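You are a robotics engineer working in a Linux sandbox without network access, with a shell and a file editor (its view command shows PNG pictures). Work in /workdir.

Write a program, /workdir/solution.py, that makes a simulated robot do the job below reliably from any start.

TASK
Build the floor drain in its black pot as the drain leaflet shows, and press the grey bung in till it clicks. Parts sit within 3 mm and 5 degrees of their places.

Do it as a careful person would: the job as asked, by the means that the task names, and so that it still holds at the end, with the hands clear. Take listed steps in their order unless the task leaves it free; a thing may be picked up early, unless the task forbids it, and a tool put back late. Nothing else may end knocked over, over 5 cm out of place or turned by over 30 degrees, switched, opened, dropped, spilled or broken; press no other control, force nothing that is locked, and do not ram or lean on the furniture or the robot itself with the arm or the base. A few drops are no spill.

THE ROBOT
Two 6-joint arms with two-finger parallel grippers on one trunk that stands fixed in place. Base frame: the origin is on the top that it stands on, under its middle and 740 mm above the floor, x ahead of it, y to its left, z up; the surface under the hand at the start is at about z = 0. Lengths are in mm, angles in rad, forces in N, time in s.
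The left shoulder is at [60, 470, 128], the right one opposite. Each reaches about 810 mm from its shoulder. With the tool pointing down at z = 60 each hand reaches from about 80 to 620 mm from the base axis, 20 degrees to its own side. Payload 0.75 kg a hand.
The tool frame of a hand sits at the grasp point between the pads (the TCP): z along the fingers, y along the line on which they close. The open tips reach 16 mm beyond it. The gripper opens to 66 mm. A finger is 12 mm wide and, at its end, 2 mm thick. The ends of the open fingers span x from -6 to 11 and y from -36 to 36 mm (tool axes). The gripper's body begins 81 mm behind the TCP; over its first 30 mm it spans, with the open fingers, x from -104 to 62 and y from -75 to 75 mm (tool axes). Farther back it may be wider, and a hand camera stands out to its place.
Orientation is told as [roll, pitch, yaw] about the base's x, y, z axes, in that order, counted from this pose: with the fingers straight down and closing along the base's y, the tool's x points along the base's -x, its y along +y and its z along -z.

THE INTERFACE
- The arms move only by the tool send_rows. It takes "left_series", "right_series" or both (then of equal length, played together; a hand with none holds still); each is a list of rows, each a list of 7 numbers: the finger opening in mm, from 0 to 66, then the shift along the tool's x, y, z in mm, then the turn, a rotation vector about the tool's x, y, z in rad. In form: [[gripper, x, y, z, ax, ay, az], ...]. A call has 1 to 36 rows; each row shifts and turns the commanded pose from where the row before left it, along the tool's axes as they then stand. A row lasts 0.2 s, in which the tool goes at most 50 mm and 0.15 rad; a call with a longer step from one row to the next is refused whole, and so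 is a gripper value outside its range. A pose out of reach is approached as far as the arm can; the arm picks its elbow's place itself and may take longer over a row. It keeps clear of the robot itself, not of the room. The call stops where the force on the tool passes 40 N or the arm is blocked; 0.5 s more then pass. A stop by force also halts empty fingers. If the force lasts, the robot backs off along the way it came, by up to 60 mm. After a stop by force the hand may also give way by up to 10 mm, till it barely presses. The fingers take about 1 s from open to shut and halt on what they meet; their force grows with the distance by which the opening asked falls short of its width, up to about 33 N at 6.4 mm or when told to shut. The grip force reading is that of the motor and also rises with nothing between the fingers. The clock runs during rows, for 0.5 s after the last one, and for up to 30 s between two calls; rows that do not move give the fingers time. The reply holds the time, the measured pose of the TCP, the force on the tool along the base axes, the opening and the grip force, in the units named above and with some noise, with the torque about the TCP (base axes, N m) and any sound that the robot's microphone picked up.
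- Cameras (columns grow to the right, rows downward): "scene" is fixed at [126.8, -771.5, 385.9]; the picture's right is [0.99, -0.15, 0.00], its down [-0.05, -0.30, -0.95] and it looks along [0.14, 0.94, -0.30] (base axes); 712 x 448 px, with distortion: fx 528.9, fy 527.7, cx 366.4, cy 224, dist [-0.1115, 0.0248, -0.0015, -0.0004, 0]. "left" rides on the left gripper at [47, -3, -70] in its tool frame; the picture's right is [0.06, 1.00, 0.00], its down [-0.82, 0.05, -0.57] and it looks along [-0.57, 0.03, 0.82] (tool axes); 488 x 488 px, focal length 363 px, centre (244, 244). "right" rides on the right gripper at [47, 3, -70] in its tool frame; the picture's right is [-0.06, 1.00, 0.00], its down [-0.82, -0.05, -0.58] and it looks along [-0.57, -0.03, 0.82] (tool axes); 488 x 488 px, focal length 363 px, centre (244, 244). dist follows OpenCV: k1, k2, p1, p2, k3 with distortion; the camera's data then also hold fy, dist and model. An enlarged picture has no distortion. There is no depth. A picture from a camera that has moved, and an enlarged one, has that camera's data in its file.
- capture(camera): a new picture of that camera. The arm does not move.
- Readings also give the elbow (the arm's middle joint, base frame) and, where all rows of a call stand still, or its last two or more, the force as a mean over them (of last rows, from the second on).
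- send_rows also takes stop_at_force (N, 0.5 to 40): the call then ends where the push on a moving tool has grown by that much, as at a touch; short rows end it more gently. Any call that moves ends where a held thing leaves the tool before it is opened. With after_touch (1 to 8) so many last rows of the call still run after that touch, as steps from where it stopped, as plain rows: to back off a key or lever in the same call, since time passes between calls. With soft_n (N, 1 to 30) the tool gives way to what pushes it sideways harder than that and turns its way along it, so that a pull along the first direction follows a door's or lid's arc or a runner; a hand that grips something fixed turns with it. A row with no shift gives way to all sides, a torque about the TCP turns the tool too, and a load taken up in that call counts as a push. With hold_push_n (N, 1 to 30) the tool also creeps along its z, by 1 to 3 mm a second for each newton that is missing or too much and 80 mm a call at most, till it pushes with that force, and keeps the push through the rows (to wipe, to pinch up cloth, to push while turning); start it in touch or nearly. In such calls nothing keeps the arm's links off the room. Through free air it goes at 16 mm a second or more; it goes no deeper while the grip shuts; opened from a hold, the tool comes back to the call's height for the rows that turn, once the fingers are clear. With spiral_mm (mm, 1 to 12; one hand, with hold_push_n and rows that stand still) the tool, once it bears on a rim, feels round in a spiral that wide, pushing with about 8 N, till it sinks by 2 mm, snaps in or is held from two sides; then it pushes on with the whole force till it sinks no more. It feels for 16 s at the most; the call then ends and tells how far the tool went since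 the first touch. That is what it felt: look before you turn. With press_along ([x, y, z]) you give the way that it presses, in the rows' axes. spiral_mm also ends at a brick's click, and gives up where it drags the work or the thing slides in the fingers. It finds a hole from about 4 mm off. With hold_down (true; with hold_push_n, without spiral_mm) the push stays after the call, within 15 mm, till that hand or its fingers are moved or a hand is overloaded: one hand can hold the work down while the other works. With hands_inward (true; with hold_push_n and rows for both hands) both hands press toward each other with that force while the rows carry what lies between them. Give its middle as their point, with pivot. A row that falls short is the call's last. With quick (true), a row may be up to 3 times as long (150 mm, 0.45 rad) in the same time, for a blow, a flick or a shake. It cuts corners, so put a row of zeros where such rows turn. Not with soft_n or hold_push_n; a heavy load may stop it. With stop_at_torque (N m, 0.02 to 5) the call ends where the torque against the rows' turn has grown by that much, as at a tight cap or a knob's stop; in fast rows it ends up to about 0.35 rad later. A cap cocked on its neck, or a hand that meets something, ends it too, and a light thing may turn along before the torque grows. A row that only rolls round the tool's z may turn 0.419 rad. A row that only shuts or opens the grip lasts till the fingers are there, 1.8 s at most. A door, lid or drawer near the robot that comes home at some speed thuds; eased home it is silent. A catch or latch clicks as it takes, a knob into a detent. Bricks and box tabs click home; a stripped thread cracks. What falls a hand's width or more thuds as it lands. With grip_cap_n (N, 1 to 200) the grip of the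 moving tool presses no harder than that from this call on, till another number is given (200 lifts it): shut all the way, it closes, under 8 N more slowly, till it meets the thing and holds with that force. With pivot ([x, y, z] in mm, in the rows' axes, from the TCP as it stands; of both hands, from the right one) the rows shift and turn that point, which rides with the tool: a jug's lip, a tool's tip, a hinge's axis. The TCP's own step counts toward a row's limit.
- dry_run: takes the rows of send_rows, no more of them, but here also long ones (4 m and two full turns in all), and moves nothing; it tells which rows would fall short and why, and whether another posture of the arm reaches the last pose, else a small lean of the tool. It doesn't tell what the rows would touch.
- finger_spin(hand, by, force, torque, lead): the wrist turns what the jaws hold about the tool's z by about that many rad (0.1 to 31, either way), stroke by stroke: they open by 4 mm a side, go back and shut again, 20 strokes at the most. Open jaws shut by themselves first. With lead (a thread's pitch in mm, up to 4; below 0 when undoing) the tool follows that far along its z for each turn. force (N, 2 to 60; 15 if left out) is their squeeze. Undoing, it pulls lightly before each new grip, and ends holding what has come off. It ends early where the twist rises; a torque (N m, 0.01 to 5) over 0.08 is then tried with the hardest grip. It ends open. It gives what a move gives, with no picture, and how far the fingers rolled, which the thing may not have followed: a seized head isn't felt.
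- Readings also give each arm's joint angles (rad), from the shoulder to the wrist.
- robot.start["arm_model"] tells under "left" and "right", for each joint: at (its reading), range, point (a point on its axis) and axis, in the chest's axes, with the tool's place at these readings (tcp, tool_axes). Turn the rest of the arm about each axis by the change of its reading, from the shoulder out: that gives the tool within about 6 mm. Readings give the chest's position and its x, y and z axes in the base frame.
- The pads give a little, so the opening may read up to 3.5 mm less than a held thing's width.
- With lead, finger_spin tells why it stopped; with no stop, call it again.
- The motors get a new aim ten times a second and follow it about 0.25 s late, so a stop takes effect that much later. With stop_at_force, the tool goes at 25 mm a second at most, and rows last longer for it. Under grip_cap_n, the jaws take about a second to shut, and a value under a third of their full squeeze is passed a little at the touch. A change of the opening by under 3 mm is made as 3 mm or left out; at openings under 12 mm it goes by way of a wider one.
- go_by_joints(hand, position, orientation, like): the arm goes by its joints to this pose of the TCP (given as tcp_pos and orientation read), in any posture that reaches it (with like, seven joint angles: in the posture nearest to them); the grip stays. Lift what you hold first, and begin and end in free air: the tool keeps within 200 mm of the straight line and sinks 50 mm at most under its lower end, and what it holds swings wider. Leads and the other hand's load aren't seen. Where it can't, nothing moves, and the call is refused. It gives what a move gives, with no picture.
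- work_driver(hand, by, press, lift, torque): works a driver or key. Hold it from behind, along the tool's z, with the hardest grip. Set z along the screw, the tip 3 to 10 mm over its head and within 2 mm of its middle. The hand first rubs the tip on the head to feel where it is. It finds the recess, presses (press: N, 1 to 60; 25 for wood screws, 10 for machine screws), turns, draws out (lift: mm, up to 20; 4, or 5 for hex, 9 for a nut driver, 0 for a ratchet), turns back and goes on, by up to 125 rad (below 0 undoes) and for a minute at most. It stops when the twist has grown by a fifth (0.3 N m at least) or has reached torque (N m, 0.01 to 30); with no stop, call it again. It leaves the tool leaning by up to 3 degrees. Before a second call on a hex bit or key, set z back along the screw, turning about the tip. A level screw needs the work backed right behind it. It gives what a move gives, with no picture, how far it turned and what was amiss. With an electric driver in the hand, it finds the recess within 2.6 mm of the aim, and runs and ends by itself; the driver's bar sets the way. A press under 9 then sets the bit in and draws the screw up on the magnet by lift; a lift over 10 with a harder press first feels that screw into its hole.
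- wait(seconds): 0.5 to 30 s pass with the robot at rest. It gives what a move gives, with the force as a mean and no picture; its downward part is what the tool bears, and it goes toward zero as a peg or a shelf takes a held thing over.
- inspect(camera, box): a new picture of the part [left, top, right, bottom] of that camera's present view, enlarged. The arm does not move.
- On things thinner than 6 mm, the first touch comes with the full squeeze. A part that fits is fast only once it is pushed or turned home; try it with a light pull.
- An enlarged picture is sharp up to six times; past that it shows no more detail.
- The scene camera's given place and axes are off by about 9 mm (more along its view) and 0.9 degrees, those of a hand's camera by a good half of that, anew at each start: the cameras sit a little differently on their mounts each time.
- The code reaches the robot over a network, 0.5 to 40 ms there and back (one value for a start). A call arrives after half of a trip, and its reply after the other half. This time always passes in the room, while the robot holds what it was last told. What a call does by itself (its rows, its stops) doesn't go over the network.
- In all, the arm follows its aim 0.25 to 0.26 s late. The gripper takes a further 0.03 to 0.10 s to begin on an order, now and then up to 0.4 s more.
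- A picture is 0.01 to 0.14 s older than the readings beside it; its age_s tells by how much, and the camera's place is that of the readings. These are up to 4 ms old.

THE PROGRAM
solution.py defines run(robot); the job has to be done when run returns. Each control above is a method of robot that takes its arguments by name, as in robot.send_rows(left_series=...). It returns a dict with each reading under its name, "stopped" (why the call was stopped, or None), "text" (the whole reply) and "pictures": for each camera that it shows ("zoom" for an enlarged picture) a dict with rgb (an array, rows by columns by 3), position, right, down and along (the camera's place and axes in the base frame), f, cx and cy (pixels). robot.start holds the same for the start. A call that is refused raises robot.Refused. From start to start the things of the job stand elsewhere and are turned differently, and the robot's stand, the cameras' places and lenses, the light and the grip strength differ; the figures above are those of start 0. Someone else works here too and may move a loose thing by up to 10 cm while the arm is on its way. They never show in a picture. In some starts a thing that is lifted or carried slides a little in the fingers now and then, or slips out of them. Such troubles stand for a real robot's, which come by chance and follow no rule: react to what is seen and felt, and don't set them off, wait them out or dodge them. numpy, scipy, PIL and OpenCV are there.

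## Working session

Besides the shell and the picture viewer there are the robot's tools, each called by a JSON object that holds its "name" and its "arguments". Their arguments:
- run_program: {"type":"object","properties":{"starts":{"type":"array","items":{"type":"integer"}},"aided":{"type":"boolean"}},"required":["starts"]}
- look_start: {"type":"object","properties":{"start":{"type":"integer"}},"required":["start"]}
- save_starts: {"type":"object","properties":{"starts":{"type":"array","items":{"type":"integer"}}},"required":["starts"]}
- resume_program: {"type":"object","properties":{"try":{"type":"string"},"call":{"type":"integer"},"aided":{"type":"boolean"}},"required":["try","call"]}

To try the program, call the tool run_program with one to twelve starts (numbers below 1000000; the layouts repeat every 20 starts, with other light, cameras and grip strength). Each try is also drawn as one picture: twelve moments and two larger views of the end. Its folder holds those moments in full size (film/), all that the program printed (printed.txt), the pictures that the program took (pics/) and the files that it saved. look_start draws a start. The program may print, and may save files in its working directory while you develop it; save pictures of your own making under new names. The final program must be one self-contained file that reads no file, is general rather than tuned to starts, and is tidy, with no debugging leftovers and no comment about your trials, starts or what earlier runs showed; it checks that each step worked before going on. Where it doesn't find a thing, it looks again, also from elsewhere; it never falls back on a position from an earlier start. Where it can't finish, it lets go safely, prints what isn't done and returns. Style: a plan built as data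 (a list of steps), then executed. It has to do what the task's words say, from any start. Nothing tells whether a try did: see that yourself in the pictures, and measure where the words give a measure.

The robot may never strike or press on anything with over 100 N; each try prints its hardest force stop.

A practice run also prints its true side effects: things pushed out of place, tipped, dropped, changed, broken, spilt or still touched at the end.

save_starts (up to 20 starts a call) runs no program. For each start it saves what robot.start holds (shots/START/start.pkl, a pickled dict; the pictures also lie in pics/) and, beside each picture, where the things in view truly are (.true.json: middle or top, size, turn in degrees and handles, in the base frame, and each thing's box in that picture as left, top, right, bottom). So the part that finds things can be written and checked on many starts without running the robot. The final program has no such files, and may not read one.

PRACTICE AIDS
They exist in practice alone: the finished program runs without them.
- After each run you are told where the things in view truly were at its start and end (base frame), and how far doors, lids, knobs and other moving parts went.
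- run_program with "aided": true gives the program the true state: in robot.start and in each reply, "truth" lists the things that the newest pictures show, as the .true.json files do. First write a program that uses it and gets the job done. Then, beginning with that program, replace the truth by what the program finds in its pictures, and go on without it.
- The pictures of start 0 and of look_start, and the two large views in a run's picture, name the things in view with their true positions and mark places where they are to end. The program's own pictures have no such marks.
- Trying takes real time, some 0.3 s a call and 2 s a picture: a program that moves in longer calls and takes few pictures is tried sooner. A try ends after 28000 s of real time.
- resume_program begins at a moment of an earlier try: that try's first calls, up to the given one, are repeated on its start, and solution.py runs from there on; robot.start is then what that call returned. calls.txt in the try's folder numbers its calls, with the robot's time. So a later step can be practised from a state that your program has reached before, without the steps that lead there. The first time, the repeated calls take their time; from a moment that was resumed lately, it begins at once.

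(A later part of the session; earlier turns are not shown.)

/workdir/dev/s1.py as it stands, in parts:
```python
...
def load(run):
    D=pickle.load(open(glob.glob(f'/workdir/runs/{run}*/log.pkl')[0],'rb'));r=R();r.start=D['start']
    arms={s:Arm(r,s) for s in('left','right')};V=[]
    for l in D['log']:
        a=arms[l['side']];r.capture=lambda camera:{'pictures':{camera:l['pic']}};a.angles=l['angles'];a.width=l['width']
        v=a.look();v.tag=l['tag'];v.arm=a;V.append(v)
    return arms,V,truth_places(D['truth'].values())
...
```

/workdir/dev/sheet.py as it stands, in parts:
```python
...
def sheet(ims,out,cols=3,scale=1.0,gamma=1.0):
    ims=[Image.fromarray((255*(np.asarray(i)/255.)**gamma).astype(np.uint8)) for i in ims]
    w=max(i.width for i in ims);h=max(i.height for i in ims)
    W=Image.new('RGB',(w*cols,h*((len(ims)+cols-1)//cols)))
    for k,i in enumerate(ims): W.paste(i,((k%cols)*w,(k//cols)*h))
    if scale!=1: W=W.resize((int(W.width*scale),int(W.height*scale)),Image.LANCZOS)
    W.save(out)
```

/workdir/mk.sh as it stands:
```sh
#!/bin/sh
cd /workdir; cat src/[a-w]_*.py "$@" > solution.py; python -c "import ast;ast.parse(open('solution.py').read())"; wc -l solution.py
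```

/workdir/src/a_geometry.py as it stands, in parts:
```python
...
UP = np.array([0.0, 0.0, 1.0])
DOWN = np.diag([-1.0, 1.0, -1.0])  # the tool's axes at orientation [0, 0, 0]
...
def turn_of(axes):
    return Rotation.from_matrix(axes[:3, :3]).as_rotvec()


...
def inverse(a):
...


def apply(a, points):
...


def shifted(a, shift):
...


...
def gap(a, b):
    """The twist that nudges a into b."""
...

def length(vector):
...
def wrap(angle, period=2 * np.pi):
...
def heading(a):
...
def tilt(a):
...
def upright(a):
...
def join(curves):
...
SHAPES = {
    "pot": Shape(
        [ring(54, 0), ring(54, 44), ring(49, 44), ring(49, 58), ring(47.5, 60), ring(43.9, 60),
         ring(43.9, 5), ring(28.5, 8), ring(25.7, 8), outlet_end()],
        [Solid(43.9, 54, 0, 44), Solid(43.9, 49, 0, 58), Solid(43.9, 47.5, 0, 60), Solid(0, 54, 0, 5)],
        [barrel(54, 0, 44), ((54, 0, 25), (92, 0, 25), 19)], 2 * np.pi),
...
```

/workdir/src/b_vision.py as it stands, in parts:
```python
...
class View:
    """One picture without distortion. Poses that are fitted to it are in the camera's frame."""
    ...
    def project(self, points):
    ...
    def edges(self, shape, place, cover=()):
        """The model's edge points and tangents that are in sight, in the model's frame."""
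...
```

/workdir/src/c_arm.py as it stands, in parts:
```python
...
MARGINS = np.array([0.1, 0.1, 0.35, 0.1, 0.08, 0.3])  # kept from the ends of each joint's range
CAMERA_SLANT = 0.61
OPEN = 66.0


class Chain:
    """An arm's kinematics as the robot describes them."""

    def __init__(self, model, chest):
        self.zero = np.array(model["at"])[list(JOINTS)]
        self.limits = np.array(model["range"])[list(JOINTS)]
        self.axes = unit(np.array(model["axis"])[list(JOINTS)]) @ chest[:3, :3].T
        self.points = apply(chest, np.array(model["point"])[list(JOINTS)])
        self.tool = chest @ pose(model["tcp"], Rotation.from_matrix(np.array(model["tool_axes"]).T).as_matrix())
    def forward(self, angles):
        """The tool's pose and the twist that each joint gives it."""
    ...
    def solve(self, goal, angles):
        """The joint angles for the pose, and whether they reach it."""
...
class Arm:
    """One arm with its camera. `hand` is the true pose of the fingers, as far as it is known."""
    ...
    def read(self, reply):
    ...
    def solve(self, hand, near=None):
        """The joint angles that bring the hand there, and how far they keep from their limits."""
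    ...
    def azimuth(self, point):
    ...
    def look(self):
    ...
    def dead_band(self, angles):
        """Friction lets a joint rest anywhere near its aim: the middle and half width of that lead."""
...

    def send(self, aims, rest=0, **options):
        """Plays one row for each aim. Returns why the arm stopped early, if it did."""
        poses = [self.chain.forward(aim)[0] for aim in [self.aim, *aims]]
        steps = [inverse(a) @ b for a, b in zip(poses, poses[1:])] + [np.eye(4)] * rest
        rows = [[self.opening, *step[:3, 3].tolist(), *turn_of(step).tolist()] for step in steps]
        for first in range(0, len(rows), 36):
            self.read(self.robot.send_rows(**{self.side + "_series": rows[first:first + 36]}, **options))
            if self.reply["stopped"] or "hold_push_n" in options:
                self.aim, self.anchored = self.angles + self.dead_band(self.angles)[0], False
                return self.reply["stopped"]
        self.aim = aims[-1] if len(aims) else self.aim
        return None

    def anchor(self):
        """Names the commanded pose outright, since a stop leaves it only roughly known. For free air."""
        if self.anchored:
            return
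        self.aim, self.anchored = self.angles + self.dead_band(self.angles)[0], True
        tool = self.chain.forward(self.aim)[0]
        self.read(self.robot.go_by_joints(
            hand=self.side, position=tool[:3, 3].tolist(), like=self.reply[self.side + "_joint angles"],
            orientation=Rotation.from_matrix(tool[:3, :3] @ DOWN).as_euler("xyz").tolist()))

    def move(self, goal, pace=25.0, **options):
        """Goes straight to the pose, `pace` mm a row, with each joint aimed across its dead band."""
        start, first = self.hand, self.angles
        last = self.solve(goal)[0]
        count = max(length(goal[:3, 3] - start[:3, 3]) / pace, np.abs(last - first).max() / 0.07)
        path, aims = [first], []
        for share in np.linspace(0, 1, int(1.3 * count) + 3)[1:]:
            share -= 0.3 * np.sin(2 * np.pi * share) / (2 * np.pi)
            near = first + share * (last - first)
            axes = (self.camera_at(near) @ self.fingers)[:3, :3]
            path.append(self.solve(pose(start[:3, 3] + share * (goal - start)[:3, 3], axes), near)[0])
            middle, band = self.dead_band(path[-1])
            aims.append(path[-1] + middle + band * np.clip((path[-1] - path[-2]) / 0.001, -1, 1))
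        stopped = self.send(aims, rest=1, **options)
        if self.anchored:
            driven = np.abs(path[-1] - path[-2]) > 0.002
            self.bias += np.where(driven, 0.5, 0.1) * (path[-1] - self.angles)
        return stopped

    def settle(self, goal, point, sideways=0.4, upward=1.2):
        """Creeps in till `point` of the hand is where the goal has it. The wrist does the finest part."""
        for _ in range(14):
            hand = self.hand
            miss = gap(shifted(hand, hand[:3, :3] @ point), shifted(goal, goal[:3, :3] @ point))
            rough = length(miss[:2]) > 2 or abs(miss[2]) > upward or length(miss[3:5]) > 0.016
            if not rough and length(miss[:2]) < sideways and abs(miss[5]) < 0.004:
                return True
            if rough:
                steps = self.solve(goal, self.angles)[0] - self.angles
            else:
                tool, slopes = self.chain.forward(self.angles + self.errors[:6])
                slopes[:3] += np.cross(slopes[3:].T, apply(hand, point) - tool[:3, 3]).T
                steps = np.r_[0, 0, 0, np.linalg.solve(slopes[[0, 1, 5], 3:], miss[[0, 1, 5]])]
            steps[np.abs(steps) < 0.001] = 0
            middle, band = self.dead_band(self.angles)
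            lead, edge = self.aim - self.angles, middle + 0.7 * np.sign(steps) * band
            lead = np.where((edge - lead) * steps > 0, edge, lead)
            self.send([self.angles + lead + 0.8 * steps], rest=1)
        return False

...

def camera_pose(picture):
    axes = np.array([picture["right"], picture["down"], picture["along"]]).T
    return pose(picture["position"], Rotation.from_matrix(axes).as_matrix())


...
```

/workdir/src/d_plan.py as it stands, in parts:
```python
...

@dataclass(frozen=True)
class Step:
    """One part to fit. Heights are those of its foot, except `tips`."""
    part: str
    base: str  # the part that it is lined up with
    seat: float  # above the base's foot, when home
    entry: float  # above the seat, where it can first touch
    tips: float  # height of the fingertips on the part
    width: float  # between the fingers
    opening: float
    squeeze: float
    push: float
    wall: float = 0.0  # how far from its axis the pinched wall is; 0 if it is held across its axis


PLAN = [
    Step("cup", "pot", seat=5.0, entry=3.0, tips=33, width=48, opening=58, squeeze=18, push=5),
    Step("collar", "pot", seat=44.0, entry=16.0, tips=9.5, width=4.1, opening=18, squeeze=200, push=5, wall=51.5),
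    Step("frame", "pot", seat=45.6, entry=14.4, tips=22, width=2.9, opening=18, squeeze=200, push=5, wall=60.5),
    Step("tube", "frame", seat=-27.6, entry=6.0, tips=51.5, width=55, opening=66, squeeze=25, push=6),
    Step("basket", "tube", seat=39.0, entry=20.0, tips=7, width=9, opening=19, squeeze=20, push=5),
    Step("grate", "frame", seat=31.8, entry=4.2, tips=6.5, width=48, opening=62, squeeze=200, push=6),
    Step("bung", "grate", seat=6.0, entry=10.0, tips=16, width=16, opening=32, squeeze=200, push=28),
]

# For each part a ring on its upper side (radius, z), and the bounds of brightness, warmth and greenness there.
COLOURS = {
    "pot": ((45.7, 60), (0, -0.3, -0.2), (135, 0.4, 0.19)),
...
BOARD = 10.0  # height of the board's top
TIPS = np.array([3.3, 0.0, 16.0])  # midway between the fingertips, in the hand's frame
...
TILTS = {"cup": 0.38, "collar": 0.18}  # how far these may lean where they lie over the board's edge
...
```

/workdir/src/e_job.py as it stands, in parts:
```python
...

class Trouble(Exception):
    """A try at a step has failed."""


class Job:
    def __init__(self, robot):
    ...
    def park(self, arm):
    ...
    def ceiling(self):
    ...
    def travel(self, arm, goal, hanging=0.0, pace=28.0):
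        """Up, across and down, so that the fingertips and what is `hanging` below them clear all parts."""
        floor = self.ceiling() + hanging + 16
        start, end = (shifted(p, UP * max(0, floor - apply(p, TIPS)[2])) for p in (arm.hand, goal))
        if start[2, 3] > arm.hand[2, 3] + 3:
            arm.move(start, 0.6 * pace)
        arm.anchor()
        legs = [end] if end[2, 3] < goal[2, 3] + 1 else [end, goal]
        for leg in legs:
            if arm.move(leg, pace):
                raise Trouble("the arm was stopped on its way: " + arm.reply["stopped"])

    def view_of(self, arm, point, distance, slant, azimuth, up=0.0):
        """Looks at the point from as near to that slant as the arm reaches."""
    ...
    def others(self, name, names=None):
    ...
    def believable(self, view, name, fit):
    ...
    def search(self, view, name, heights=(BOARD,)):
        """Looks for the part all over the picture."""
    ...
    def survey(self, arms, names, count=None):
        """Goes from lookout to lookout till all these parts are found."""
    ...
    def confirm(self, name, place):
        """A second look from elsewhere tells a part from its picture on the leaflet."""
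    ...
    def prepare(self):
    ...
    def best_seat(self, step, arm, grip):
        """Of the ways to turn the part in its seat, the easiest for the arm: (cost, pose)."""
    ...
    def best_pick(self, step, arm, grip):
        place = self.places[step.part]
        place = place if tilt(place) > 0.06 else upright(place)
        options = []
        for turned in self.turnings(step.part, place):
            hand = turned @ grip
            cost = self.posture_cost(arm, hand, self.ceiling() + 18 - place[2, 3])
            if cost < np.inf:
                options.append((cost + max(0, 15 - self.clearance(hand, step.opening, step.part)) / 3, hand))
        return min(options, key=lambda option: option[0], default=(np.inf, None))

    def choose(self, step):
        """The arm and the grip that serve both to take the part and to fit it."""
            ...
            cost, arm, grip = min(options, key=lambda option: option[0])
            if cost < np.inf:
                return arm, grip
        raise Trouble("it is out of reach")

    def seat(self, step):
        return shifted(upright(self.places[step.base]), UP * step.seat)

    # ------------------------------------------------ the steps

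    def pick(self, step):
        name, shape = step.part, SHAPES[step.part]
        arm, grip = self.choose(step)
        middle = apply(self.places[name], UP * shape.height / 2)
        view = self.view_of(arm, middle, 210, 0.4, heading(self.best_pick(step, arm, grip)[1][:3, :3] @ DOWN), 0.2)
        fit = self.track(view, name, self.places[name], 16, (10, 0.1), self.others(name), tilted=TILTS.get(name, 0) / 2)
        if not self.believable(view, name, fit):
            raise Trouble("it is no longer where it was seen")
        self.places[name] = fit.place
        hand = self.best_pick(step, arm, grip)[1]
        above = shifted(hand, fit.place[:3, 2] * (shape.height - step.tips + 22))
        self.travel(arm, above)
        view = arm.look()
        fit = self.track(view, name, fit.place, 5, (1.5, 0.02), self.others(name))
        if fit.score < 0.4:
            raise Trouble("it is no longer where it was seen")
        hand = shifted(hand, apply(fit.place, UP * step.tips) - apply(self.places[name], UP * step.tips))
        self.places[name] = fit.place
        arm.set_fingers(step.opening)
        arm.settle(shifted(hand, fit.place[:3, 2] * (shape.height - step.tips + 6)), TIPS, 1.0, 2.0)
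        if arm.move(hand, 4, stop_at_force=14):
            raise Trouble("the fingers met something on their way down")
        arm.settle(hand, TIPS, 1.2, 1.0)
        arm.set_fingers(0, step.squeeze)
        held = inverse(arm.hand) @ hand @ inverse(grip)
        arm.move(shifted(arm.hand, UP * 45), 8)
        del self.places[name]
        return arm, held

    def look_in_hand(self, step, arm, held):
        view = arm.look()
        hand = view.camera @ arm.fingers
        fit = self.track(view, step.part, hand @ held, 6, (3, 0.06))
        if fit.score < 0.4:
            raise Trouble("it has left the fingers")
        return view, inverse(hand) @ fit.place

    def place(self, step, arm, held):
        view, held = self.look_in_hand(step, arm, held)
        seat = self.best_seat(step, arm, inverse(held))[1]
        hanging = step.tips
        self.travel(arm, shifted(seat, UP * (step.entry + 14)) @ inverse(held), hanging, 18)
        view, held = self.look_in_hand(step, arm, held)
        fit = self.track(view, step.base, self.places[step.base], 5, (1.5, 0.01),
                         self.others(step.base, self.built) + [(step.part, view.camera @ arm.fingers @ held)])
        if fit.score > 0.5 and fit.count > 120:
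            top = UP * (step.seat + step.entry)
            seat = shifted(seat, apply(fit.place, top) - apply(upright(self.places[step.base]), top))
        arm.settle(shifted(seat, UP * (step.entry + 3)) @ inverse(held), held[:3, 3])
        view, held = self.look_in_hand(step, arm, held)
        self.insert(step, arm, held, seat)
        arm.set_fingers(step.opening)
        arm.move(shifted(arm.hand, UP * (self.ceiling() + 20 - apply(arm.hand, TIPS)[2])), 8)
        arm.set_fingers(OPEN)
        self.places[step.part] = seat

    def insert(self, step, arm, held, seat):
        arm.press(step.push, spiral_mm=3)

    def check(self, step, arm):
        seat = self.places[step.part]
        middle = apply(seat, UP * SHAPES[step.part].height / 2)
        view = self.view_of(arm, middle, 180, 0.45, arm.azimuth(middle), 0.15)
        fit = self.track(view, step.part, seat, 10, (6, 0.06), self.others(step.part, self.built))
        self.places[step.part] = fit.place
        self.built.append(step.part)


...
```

```bash
cd /workdir && python - <<'E'
import re
s=open('src/c_arm.py').read()
s=s.replace('''CAMERA_SLANT = 0.61
''','''STIFFNESS = np.array([270, 270, 380, 200, 200, 200])  # N m per rad
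CAMERA_SLANT = 0.61
''')
a=s.index("    def send(self");b=s.index("    def anchor(self")
s=s[:a]+'''    def send(self, aims, rest=0, **options):
        """Plays one row for each aim, and raises Trouble if the arm is stopped."""
        poses = [self.chain.forward(aim)[0] for aim in [self.aim, *aims]]
        steps = [inverse(a) @ b for a, b in zip(poses, poses[1:])] + [np.eye(4)] * rest
        rows = [[self.opening, *step[:3, 3].tolist(), *turn_of(step).tolist()] for step in steps]
        for first in range(0, len(rows), 36):
            self.read(self.robot.send_rows(**{self.side + "_series": rows[first:first + 36]}, **options))
            if self.reply["stopped"]:
                self.aim, self.anchored = self.angles + self.dead_band(self.angles)[0], False
                raise Trouble(self.reply["stopped"])
        self.aim = aims[-1] if len(aims) else self.aim

    def ramp(self, aim, count, **options):
        self.send(np.linspace(self.aim, aim, count + 1)[1:], rest=1, **options)

'''+s[b:]
s=s.replace('''    def move(self, goal, pace=25.0, **options):''','''    def move(self, goal, pace=25.0, learn=True, **options):''')
s=s.replace('''        stopped = self.send(aims, rest=1, **options)
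        if self.anchored:''','''        self.send(aims, rest=1, **options)
        if self.anchored and learn:''').replace('''(path[-1] - self.angles)
        return stopped
''','''(path[-1] - self.angles)
''')
a=s.index("    def settle(self");b=s.index("def camera_pose")
s=s[:a]+'''    def wrist_steps(self, point, shift, yaw=0.0):
        """The turns of the wrist's joints that shift `point` of the hand sideways."""
        tool, slopes = self.chain.forward(self.angles + self.errors[:6])
        slopes[:3] += np.cross(slopes[3:].T, apply(self.hand, point) - tool[:3, 3]).T
        return np.r_[0, 0, 0, np.linalg.solve(slopes[[0, 1, 5], 3:], np.r_[shift, yaw])]

    def settle(self, goal, point, sideways=0.6, upward=1.5):
        """Creeps in till `point` of the hand is where the goal has it. The wrist does the finest part."""
        for _ in range(10):
            hand = self.hand
            miss = gap(shifted(hand, hand[:3, :3] @ point), shifted(goal, goal[:3, :3] @ point))
            rough = length(miss[:2]) > 2.5 or abs(miss[2]) > upward or length(miss[3:5]) > 0.02
            if not rough and length(miss[:2]) < sideways and abs(miss[5]) < 0.005:
                break
            steps = self.solve(goal, self.angles)[0] - self.angles if rough else self.wrist_steps(point, miss[:2], miss[5])
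            steps[np.abs(steps) < 0.0015] = 0
            middle, band = self.dead_band(self.angles)
            lead, edge = self.aim - self.angles, middle + 0.7 * np.sign(steps) * band
            lead = np.where((edge - lead) * steps > 0, edge, lead)
            self.send([self.angles + lead + 0.7 * steps], rest=1)

    def sink(self, depth):
        """Lowers the hand by the shoulder alone: so it hardly strays, even where it is held up."""
        middle, band = self.dead_band(self.angles)
        lever = self.chain.forward(self.angles)[1][2, 1]
        aim = self.aim.copy()
        aim[1] = self.angles[1] + middle[1] - band[1] * np.sign(lever) - depth / lever
        self.ramp(aim, 6)

    def rub(self, point, radius):
        """Moves `point` of the hand once round a level circle and back, by the wrist."""
        band = self.dead_band(self.angles)[1]
        steps = [self.wrist_steps(point, radius * np.array([np.cos(a), np.sin(a)])) for a in np.arange(11) * np.pi / 5]
        leads = [band * np.clip((b - a) / 0.001, -1, 1) for a, b in zip([0 * band] + steps, steps)]
        self.send([self.aim + step + lead for step, lead in zip(steps, leads)] + [self.aim], rest=1)

    def push(self, force):
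        """Presses straight down with about this force. Zero takes all strain off the hand."""
        slopes = self.chain.forward(self.angles)[1]
        self.ramp(self.angles + self.dead_band(self.angles)[0] - force * slopes[2] / 1000 / STIFFNESS, 4)

    def set_fingers(self, opening, force=200):
        self.opening = float(opening)
        self.send([], rest=4, grip_cap_n=force)


'''+s[b:]
s=s.replace('''class Chain:''','''class Trouble(Exception):
    """Something has not gone as planned."""


class Chain:''',1)
open('src/c_arm.py','w').write(s)

s=open('src/d_plan.py').read()
a=s.index("@dataclass(frozen");b=s.index("# For each part a ring")
s=s[:a]+'''@dataclass(frozen=True)
class Step:
    """One part to fit. Heights are those of its foot, except `tips`."""
    part: str
    base: str  # the part that it is lined up with
    seat: float  # above the base's foot, when home
    entry: float  # above the seat, where it can first touch
    tips: float  # height of the fingertips on the part
    width: float  # between the fingers
    play: float  # how much wider they open
    squeeze: float = 200
    wall: float = 0.0  # how far from its axis the pinched wall is; 0 if it is held across its axis
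    release: float = 0.0  # above the seat, where the fingers can go no deeper
    snaps: bool = False


PLAN = [
    Step("cup", "pot", seat=5.0, entry=3.0, tips=33, width=48, play=8, squeeze=24),
    Step("collar", "pot", seat=44.0, entry=16.0, tips=5.5, width=4.1, play=12, wall=51.5, release=11.5),
    Step("frame", "pot", seat=45.6, entry=14.4, tips=22, width=2.9, play=12, wall=60.5),
    Step("tube", "frame", seat=-27.6, entry=6.0, tips=51.5, width=55, play=11),
    Step("basket", "tube", seat=39.0, entry=20.0, tips=7, width=9, play=10, squeeze=24),
    Step("grate", "frame", seat=31.8, entry=4.2, tips=6.5, width=48, play=12),
    Step("bung", "grate", seat=6.0, entry=10.0, tips=15, width=16, play=12, snaps=True),
]

'''+s[b:]
open('src/d_plan.py','w').write(s)

s=open('src/e_job.py').read()
s=s.replace('''class Trouble(Exception):
    """A try at a step has failed."""


''','')
s=s.replace('''            if arm.move(leg, pace):
                raise Trouble("the arm was stopped on its way: " + arm.reply["stopped"])
''','''            arm.move(leg, pace)
''').replace("step.opening","step.width + step.play")
a=s.index("    # ------------------------------------------------ the steps")
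s=s[:a]+'''    # ------------------------------------------------ the steps

    def find_again(self, name, around):
        """Looks for a part that has been moved or has fallen: first near that point, then everywhere."""
        self.places.pop(name, None)
        point = np.r_[around[:2], BOARD + 20]
        for swing in (0, 0.6, -0.6):
            view = self.view_of(self.active, point, 300, 0.35, self.active.azimuth(point) + swing)
            place = self.search(view, name) if view else None
            if place is not None:
                self.confirm(name, place)
            if name in self.places:
                return
        self.survey(self.arms, [name])
        if name not in self.places:
            raise Trouble("it is nowhere to be seen")

    def pick(self, step, arm, grip):
        """Takes the part, and returns its pose in the hand."""
        name, shape = step.part, SHAPES[step.part]
        middle = apply(self.places[name], UP * shape.height / 2)
        view = self.view_of(arm, middle, 210, 0.4, heading(self.best_pick(step, arm, grip)[1][:3, :3] @ DOWN), 0.2)
        fit = self.track(view, name, self.places[name], 16, (10, 0.1), self.others(name), tilted=TILTS.get(name, 0) / 2)
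        if not self.believable(view, name, fit):
            del self.places[name]
            raise Trouble("it is no longer where it was seen")
        self.places[name] = fit.place
        hand = self.best_pick(step, arm, grip)[1]
        self.travel(arm, shifted(hand, fit.place[:3, 2] * (shape.height - step.tips + 22)))
        fit = self.track(arm.look(), name, fit.place, 5, (1.5, 0.02), self.others(name))
        if fit.score < 0.4:
            raise Trouble("it is no longer where it was seen")
        hand = shifted(hand, apply(fit.place, UP * step.tips) - apply(self.places[name], UP * step.tips))
        self.places[name] = fit.place
        arm.set_fingers(step.width + step.play)
        arm.settle(shifted(hand, fit.place[:3, 2] * (shape.height - step.tips + 6)), TIPS, 1.0, 2.5)
        arm.move(hand, 4, stop_at_force=14)
        arm.settle(hand, TIPS, 1.4, 1.2)
        arm.set_fingers(0, step.squeeze)
        self.check_grip(step, arm)
        held = inverse(arm.hand) @ hand @ inverse(grip)
        del self.places[name]
        arm.move(shifted(arm.hand, UP * 45), 8)
        return held

    def check_grip(self, step, arm):
        if not max(step.width - 4.5, 1.0) < arm.width < step.width + 3:
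            raise Trouble("it is not in the fingers")

    def look_in_hand(self, step, arm, held):
        self.check_grip(step, arm)
        view = arm.look()
        hand = view.camera @ arm.fingers
        fit = self.track(view, step.part, hand @ held, 6, (3, 0.06))
        if fit.score < 0.5:
            raise Trouble("it sits badly in the fingers")
        return view, inverse(hand) @ fit.place

    def place(self, step, arm, held):
        view, held = self.look_in_hand(step, arm, held)
        seat = self.best_seat(step, arm, inverse(held))[1]
        self.travel(arm, shifted(seat, UP * (step.entry + 14)) @ inverse(held), step.tips, 18)
        view, held = self.look_in_hand(step, arm, held)
        fit = self.track(view, step.base, self.places[step.base], 5, (1.5, 0.01),
                         self.others(step.base, self.built) + [(step.part, view.camera @ arm.fingers @ held)])
        if fit.score > 0.5 and fit.count > 120:
            top = UP * (step.seat + step.entry)
            seat = shifted(seat, apply(fit.place, top) - apply(upright(self.places[step.base]), top))
        hover = shifted(seat, UP * (step.entry + 3)) @ inverse(held)
        arm.move(hover, 4)
        arm.settle(hover, held[:3, 3])
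        self.insert(step, arm, held, seat)
        arm.push(0)
        arm.set_fingers(step.width + step.play)
        self.places[step.part] = seat
        self.withdraw(arm)

    def withdraw(self, arm):
        arm.move(shifted(arm.hand, UP * max(10, self.ceiling() + 20 - apply(arm.hand, TIPS)[2])), 8, learn=False)
        arm.set_fingers(OPEN)

    def proud(self, step, place, seat):
        """How far the highest point of the part's foot stands above the seat."""
        return place[2, 3] - seat[2, 3] + SHAPES[step.part].radius * np.sin(tilt(place))

    def insert(self, step, arm, held, seat):
        arm.sink((arm.hand @ held)[2, 3] - seat[2, 3] - step.entry + 5)
        for radius in (1.0, 2.0, 3.0, 4.0, None):
            held = self.look_in_hand(step, arm, held)[1]
            if self.proud(step, arm.hand @ held, seat) < step.entry - 1.8 or radius is None:
                break
            arm.rub(held[:3, 3], radius)
        place = arm.hand @ held
        rest = place[2, 3] - seat[2, 3] - step.release
        if rest > 1 and not step.snaps:
            arm.move(shifted(upright(place), -UP * (rest + 1)) @ inverse(held), 3, learn=False)
        if step.snaps:
            for force in (14, 20, 26, 31, 35):
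                arm.push(force)
                if "click" in arm.reply["text"]:
                    break

    def check(self, step, arm):
        seat = self.places[step.part]
        middle = apply(seat, UP * SHAPES[step.part].height / 2)
        view = self.view_of(arm, middle, 180, 0.45, arm.azimuth(middle), 0.15)
        fit = self.track(view, step.part, seat, 10, (6, 0.06), self.others(step.part, self.built))
        self.places[step.part] = fit.place
        for name in self.built:
            other = self.track(view, name, self.places[name], 3, (1.5, 0.02), self.others(name, self.built + [step.part]))
            if name == "frame" and other.score > 0.5:
                self.places[name] = other.place
        seat = self.seat(step)
        return fit.score > 0.5 and self.proud(step, fit.place, seat) < 2.5 and length((fit.place - seat)[:2, 3]) < 2.8

    def fit(self, step):
        around = self.places.get(step.part, self.places["pot"])[:3, 3]
        for _ in range(4):
            try:
                if step.part not in self.places:
                    self.find_again(step.part, around)
                arm, grip = self.choose(step)
                self.place(step, arm, self.pick(step, arm, grip))
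                if self.check(step, arm):
                    self.built.append(step.part)
                    return
                raise Trouble("it is not home")
            except Trouble as trouble:
                print(f"{step.part}: {trouble}")
                if self.active.opening != OPEN:
                    around = apply(self.active.hand, TIPS)
                    self.active.set_fingers(step.width + step.play)
                    self.withdraw(self.active)
        raise Trouble("gave up")


def run(robot):
    job = Job(robot)
    job.prepare()
    for step in PLAN:
        job.fit(step)
    job.park(job.active)
'''
open('src/e_job.py','w').write(s)
E
cat > dev/x_dev.py <<'E'


# ---- development only
import pickle,time,traceback,sys,os
np.set_printoptions(linewidth=200,suppress=True,precision=1)
RESUME=None
_LOG=open('dev.txt','w');_N=[0];_T={};_CLOCK=[0];_SHOTS=[];_T0=time.time()
_NAMES={'drain pot':'pot','trap cup':'cup','rubber collar':'collar','square frame':'frame','dip tube':'tube','hair basket':'basket','steel grate':'grate','hose bung':'bung'}
D6=np.array([1,1,1,57.3,57.3,57.3])
def L(*a): _print('[%d %.0fs]'%(_N[0],_CLOCK[0]),*a,file=_LOG,flush=True)
_print=print
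def print(*a): L('PRINT',*a);_print(*a)
def _truth(n):
    t=_T.get(n);return '' if t is None else 'T%s f%s y%s t%s'%([int(c) for c in t['centre']],t['foot_top_z'][0],t['yaw'],t['tilt'])
_track=Job.track
def track(self,view,name,guess,reach,slack,cover=(),**o):
    f=_track(self,view,name,guess,reach,slack,cover,**o)
    who=sys._getframe(1).f_code.co_name
    if who not in('search','sight_pot'):
        L('  see',who,name,'%.2f n%d'%(f.score,f.count),'at',f.place[:3,3],'tilt %.1f yaw %.1f'%(57.3*tilt(f.place),57.3*wrap(heading(f.place),np.pi/2)),'moved',gap(guess,f.place)*D6,_truth(name))
        _SHOTS.append(dict(n=_N[0],who=who,name=name,pic=view.pic,free=np.packbits(view.free),camera=view.camera,guess=guess,reach=reach,slack=slack,cover=cover,o=o,place=f.place,score=f.score))
    return f
Job.track=track
_vi=View.__init__
def vi(self,p): _vi(self,p);self.pic=p
View.__init__=vi
_settle=Arm.settle
def settle(self,goal,point,*a,**k):
    n=_N[0];r=_settle(self,goal,point,*a,**k);h=self.hand
    L('  settle',_N[0]-n,gap(shifted(h,h[:3,:3]@point),shifted(goal,goal[:3,:3]@point))*D6);return r
Arm.settle=settle
_move=Arm.move
def move(self,goal,*a,**k):
    r=_move(self,goal,*a,**k);e=gap(goal,self.hand)*D6
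    if k or length(e[:3])>6: L('  move',self.side,goal[:3,3],e,'F',self.reply[self.side+'_wrist_force'])
    return r
Arm.move=move
def _logged(name):
    f=getattr(Arm,name)
    def g(self,*a,**k):
        h=self.hand
        try: return f(self,*a,**k)
        finally: L('  '+name,np.round(a[-1],1) if name!='set_fingers' else a,'w',self.width,'moved',gap(h,self.hand)*D6,'F',self.reply[self.side+'_wrist_force'])
    setattr(Arm,name,g)
for _n in('set_fingers','sink','rub','push'): _logged(_n)
_pr=Job.proud
def pr(self,step,place,seat):
    r=_pr(self,step,place,seat);L('  proud %.1f'%r,'entry',step.entry,gap(seat,place)*D6);return r
Job.proud=pr
_ch=Job.choose
def ch(self,step):
    r=_ch(self,step);L('STEP',step.part,r[0].side,'lean %.2f'%(np.pi-tilt(r[1])));return r
Job.choose=ch
_fit=Job.fit
def fit_(self,step):
    if step.part in self.built: return
    st=dict(start={k:v for k,v in _START[0].items() if k!='truth'},n=_N[0],places=self.places,built=self.built,active=self.arms.index(self.active),
      extra={k:v for k,v in self.__dict__.items() if k not in('arms','places','built','active','sightings')},
      arms=[{k:v for k,v in a.__dict__.items() if k not in('robot','chain')} for a in self.arms])
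    pickle.dump(st,open('ck_%s.pkl'%step.part,'wb'));L('CHECKPOINT',step.part,'real %.0f'%(time.time()-_T0))
    try: _fit(self,step)
    finally: pickle.dump(_SHOTS,open('shots.pkl','wb'))
Job.fit=fit_
_prep=Job.prepare
def prep(self):
    if not RESUME: return _prep(self)
    st=_CK[0];self.places,self.built,self.active=st['places'],st['built'],self.arms[st['active']];self.__dict__.update(st['extra']);_N[0]=st['n']
    for a,d in zip(self.arms,st['arms']): a.__dict__.update(d)
Job.prepare=prep
_run=run;_START=[None];_CK=[None]
def run(robot):
    if RESUME: _CK[0]=pickle.load(open('/workdir/runs/%s/ck_%s.pkl'%RESUME,'rb'));robot.start=_CK[0]['start']
    _START[0]=robot.start
    for name in('send_rows','capture','go_by_joints','wait','inspect'):
        def wrapped(_f=getattr(robot,name),_name=name,**k):
            r=_f(**k);_N[0]+=1;_CLOCK[0]=r.get('clock',_CLOCK[0])
            for t in r.get('truth') or []:
                if t['name'] in _NAMES: _T[_NAMES[t['name']]]=t
            if _name!='capture':
                extra=[l for l in r['text'].split('\n') if not l.startswith(('left_','right_','chest','clock')) and 'joints allow' not in l]
                keys={k:v for k,v in r.items() if not k.startswith(('left_','right_','chest','clock','text','truth','pictures','stopped')) and 'joints allow' not in k}
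                if extra or keys: L('  text',' | '.join(extra)[:330],keys or '')
            return r
        setattr(robot,name,wrapped)
    try: _run(robot)
    except Exception: L(traceback.format_exc());_print(traceback.format_exc()[-300:])
    L('real %.0f s'%(time.time()-_T0));pickle.dump(_SHOTS,open('shots.pkl','wb'))
E
cat > dev/show.py <<'E'
"""show.py RUN n[:name] ... -> v/a.jpg with overlays"""
from util import *
S=pickle.load(open('/workdir/runs/%s/shots.pkl'%sys.argv[1],'rb'));ims=[]
for a in sys.argv[2:]:
    n,_,name=a.partition(':')
    ss=[s for s in S if s['n']==int(n) and (not name or s['name']==name)]
    v=View(ss[0]['pic']);v.free=np.unpackbits(ss[0]['free'])[:v.free.size].reshape(v.free.shape);b=inverse(ss[0]['camera'])
    im=cv2.resize((255*(v.rgb/255.)**.7*(0.6+0.4*v.free[...,None])).astype(np.uint8),None,fx=1.4,fy=1.4,interpolation=cv2.INTER_CUBIC)
    for k,s in enumerate(ss):
        P,_=v.edges(SHAPES[s['name']],b@s['place'],[(SHAPES[c],b@p) for c,p in s['cover']]);col=[(255,0,0),(0,255,255),(255,255,0),(255,0,255),(0,255,0),(0,80,255),(255,128,0),(255,255,255)][k%8]
        for q in v.project(apply(b@s['place'],P)): cv2.circle(im,tuple(int(a) for a in ((q+.5)*1.4-.5)*16),12,col,-1,cv2.LINE_AA,4)
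        cv2.putText(im,'%d %s %s %.2f'%(s['n'],s['who'],s['name'],s['score']),(5,20+20*k),0,.6,col,2)
    ims.append(im)
sheet(ims,'/workdir/v/a.jpg',cols=min(len(ims),2 if len(ims)==4 else 3))
E
./mk.sh dev/x_dev.py
```

```text
1190 solution.py
```

{"name": "run_program", "arguments": {"starts": [0,4,5,6], "aided": true}}

```text
start 0: the program ran to its end; ended at 654 s after 398 calls; force stops 0; side effects: none; picture: runs/014_start0/film.png
truly, at the start (base frame, mm): trap cup middle [303.0, 187.0, 33.0], turned -16.0 degrees; rubber collar middle [194.0, 256.0, 18.0], turned 12.0 degrees; square frame middle [420.0, 200.0, 28.0], turned -90.0 degrees; dip tube middle [255.0, -135.0, 40.0], turned -90.0 degrees; hair basket middle [245.0, -260.0, 19.0], turned -90.0 degrees; steel grate middle [415.0, -145.0, 26.0], turned -90.0 degrees; hose bung middle [317.0, -263.0, 25.0], turned 27.0 degrees; drain pot middle [329.0, 0.0, 40.0], turned -90.0 degrees; drain board middle [340.0, 0.0, 13.0], turned -90.0 degrees; drain leaflet middle [610.0, 0.0, 133.0], turned -90.0 degrees; microfibre cloth middle [409.0, -483.0, 20.0], its own corners [[382.0, -383.0, 3.0], [389.0, -523.0, 2.0], [377.0, -576.0, 27.0], [500.0, -371.0, 2.0]], 31% lying open
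truly, at the end (base frame, mm): square frame middle [309.0, -2.0, 74.0], turned -90.0 degrees; dip tube middle [310.0, -2.0, 57.0], turned -80.0 degrees; hair basket middle [310.0, -2.0, 76.0], turned -57.0 degrees; steel grate middle [308.0, -3.0, 98.0], turned 0.0 degrees; hose bung middle [317.0, -263.0, 25.0], turned 27.0 degrees; drain pot middle [329.0, 0.0, 40.0], turned -90.0 degrees; drain board middle [340.0, 0.0, 13.0], turned -90.0 degrees; microfibre cloth middle [409.0, -483.0, 20.0], its own corners [[382.0, -383.0, 3.0], [389.0, -523.0, 2.0], [377.0, -576.0, 27.0], [500.0, -371.0, 2.0]], 31% lying open; drain leaflet middle [610.0, 0.0, 133.0], turned -90.0 degrees
grate: it is not home
grate: it is not home
grate: it is not home
grate: it is not home
y: _run(robot)
         ~~~~^^^^^^^
  File "solution.py", line 1102, in run
    job.fit(step)
    ~~~~~~~^^^^^^
  File "solution.py", line 1164, in fit_
    try: _fit(self,step)
         ~~~~^^^^^^^^^^^
  File "solution.py", line 1095, in fit
    raise Trouble("gave up")
<run_path>.Trouble: gave up

start 4: the program ran to its end; ended at 624 s after 385 calls; force stops 1, the hardest at 42 N; side effects: none; picture: runs/014_start4/film.png
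truly, at the start (base frame, mm): trap cup middle [193.0, 151.0, 33.0], turned 26.0 degrees; rubber collar middle [222.0, 314.0, 18.0], turned -95.0 degrees; square frame middle [420.0, 250.0, 28.0], turned -90.0 degrees; dip tube middle [255.0, -85.0, 40.0], turned -90.0 degrees; hair basket middle [245.0, -210.0, 19.0], turned -90.0 degrees; steel grate middle [415.0, -95.0, 26.0], turned -90.0 degrees; hose bung middle [334.0, -235.0, 25.0], turned 87.0 degrees; drain pot middle [329.0, 50.0, 40.0], turned -90.0 degrees; drain board middle [340.0, 50.0, 13.0], turned -90.0 degrees; microfibre cloth middle [409.0, -433.0, 20.0], its own corners [[382.0, -333.0, 3.0], [389.0, -473.0, 2.0], [377.0, -526.0, 27.0], [500.0, -321.0, 2.0]], 31% lying open; drain leaflet middle [618.0, -13.0, 133.0], turned -91.0 degrees
truly, at the end (base frame, mm): square frame middle [309.0, 52.0, 74.0], turned -178.0 degrees; dip tube middle [309.0, 52.0, 57.0], turned -77.0 degrees; hair basket middle [309.0, 52.0, 76.0], turned -78.0 degrees; steel grate middle [310.0, 46.0, 100.0], turned -88.0 degrees; hose bung middle [334.0, -235.0, 25.0], turned 87.0 degrees; drain pot middle [329.0, 51.0, 40.0], turned -91.0 degrees; drain board middle [340.0, 50.0, 13.0], turned -90.0 degrees; microfibre cloth middle [409.0, -433.0, 20.0], its own corners [[382.0, -333.0, 3.0], [389.0, -473.0, 2.0], [377.0, -526.0, 27.0], [500.0, -321.0, 2.0]], 31% lying open; drain leaflet middle [618.0, -13.0, 133.0], turned -91.0 degrees
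grate: it is not home
grate: it is not home
grate: it is not home
grate: stopped in row 2 (left hand): the force on the tool passed its limit at 42 N (the readings are from after the stop); the commanded pose is now the measured one
y: _run(robot)
         ~~~~^^^^^^^
  File "solution.py", line 1102, in run
    job.fit(step)
    ~~~~~~~^^^^^^
  File "solution.py", line 1164, in fit_
    try: _fit(self,step)
         ~~~~^^^^^^^^^^^
  File "solution.py", line 1095, in fit
    raise Trouble("gave up")
<run_path>.Trouble: gave up

start 5: the program ran to its end; ended at 642 s after 320 calls; force stops 0; side effects: none; picture: runs/014_start5/film.png
truly, at the start (base frame, mm): trap cup middle [137.0, 118.0, 33.0], turned -177.0 degrees; rubber collar middle [159.0, 257.0, 18.0], turned -158.0 degrees; square frame middle [370.0, 250.0, 28.0], turned -90.0 degrees; dip tube middle [205.0, -85.0, 40.0], turned -90.0 degrees; hair basket middle [195.0, -210.0, 19.0], turned -90.0 degrees; steel grate middle [365.0, -95.0, 26.0], turned -90.0 degrees; hose bung middle [368.0, -227.0, 25.0], turned 46.0 degrees; drain pot middle [279.0, 50.0, 40.0], turned -90.0 degrees; drain board middle [290.0, 50.0, 13.0], turned -90.0 degrees; drain leaflet middle [565.0, 44.0, 133.0], turned -89.0 degrees; microfibre cloth middle [359.0, -433.0, 20.0], its own corners [[332.0, -333.0, 3.0], [339.0, -473.0, 2.0], [327.0, -526.0, 27.0], [450.0, -321.0, 2.0]], 31% lying open
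truly, at the end (base frame, mm): trap cup middle [261.0, 49.0, 38.0], turned 100.0 degrees; rubber collar middle [260.0, 50.0, 62.0], turned -138.0 degrees; square frame middle [370.0, 250.0, 28.0], turned -90.0 degrees; dip tube middle [205.0, -85.0, 40.0], turned -90.0 degrees; hair basket middle [195.0, -210.0, 19.0], turned -90.0 degrees; steel grate middle [365.0, -95.0, 26.0], turned -90.0 degrees; hose bung middle [368.0, -227.0, 25.0], turned 46.0 degrees; microfibre cloth middle [359.0, -433.0, 20.0], its own corners [[332.0, -333.0, 3.0], [339.0, -473.0, 2.0], [327.0, -526.0, 27.0], [450.0, -321.0, 2.0]], 31% lying open; drain pot middle [279.0, 50.0, 40.0], turned -90.0 degrees; drain board middle [290.0, 50.0, 13.0], turned -90.0 degrees
cup: it is not home
cup: it is not home
cup: it is not home
collar: it is not home
collar: it is no longer where it was seen
collar: it is nowhere to be seen
collar: it is nowhere to be seen
y: _run(robot)
         ~~~~^^^^^^^
  File "solution.py", line 1102, in run
    job.fit(step)
    ~~~~~~~^^^^^^
  File "solution.py", line 1164, in fit_
    try: _fit(self,step)
         ~~~~^^^^^^^^^^^
  File "solution.py", line 1095, in fit
    raise Trouble("gave up")
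<run_path>.Trouble: gave up

start 6: the program ran to its end; ended at 314 s after 153 calls; force stops 0; side effects: none; picture: runs/014_start6/film.png
truly, at the start (base frame, mm): trap cup middle [223.0, 229.0, 33.0], turned -124.0 degrees; rubber collar middle [232.0, 355.0, 18.0], turned 9.0 degrees; square frame middle [370.0, 250.0, 28.0], turned -90.0 degrees; dip tube middle [205.0, -85.0, 40.0], turned -90.0 degrees; hair basket middle [195.0, -210.0, 19.0], turned -90.0 degrees; steel grate middle [365.0, -95.0, 26.0], turned -90.0 degrees; hose bung middle [309.0, -238.0, 25.0], turned 175.0 degrees; drain pot middle [279.0, 50.0, 40.0], turned -90.0 degrees; drain board middle [290.0, 50.0, 13.0], turned -90.0 degrees; drain leaflet middle [560.0, 50.0, 133.0], turned -90.0 degrees; microfibre cloth middle [359.0, -433.0, 20.0], its own corners [[332.0, -333.0, 3.0], [339.0, -473.0, 2.0], [327.0, -526.0, 27.0], [450.0, -321.0, 2.0]], 31% lying open
truly, at the end (base frame, mm): trap cup middle [259.0, 50.0, 38.0], turned -124.0 degrees; rubber collar middle [260.0, 50.0, 62.0], turned -32.0 degrees; square frame middle [370.0, 250.0, 28.0], turned -90.0 degrees; dip tube middle [205.0, -85.0, 40.0], turned -90.0 degrees; hair basket middle [195.0, -210.0, 19.0], turned -90.0 degrees; steel grate middle [365.0, -95.0, 26.0], turned -90.0 degrees; hose bung middle [309.0, -238.0, 25.0], turned 175.0 degrees; drain pot middle [278.0, 50.0, 40.0], turned -90.0 degrees; drain board middle [290.0, 50.0, 13.0], turned -90.0 degrees; drain leaflet middle [560.0, 50.0, 133.0], turned -90.0 degrees
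collar: it is not home
collar: it is not in the fingers
collar: it is not in the fingers
collar: it is not in the fingers
y: _run(robot)
         ~~~~^^^^^^^
  File "solution.py", line 1102, in run
    job.fit(step)
    ~~~~~~~^^^^^^
  File "solution.py", line 1164, in fit_
    try: _fit(self,step)
         ~~~~^^^^^^^^^^^
  File "solution.py", line 1095, in fit
    raise Trouble("gave up")
<run_path>.Trouble: gave up
```

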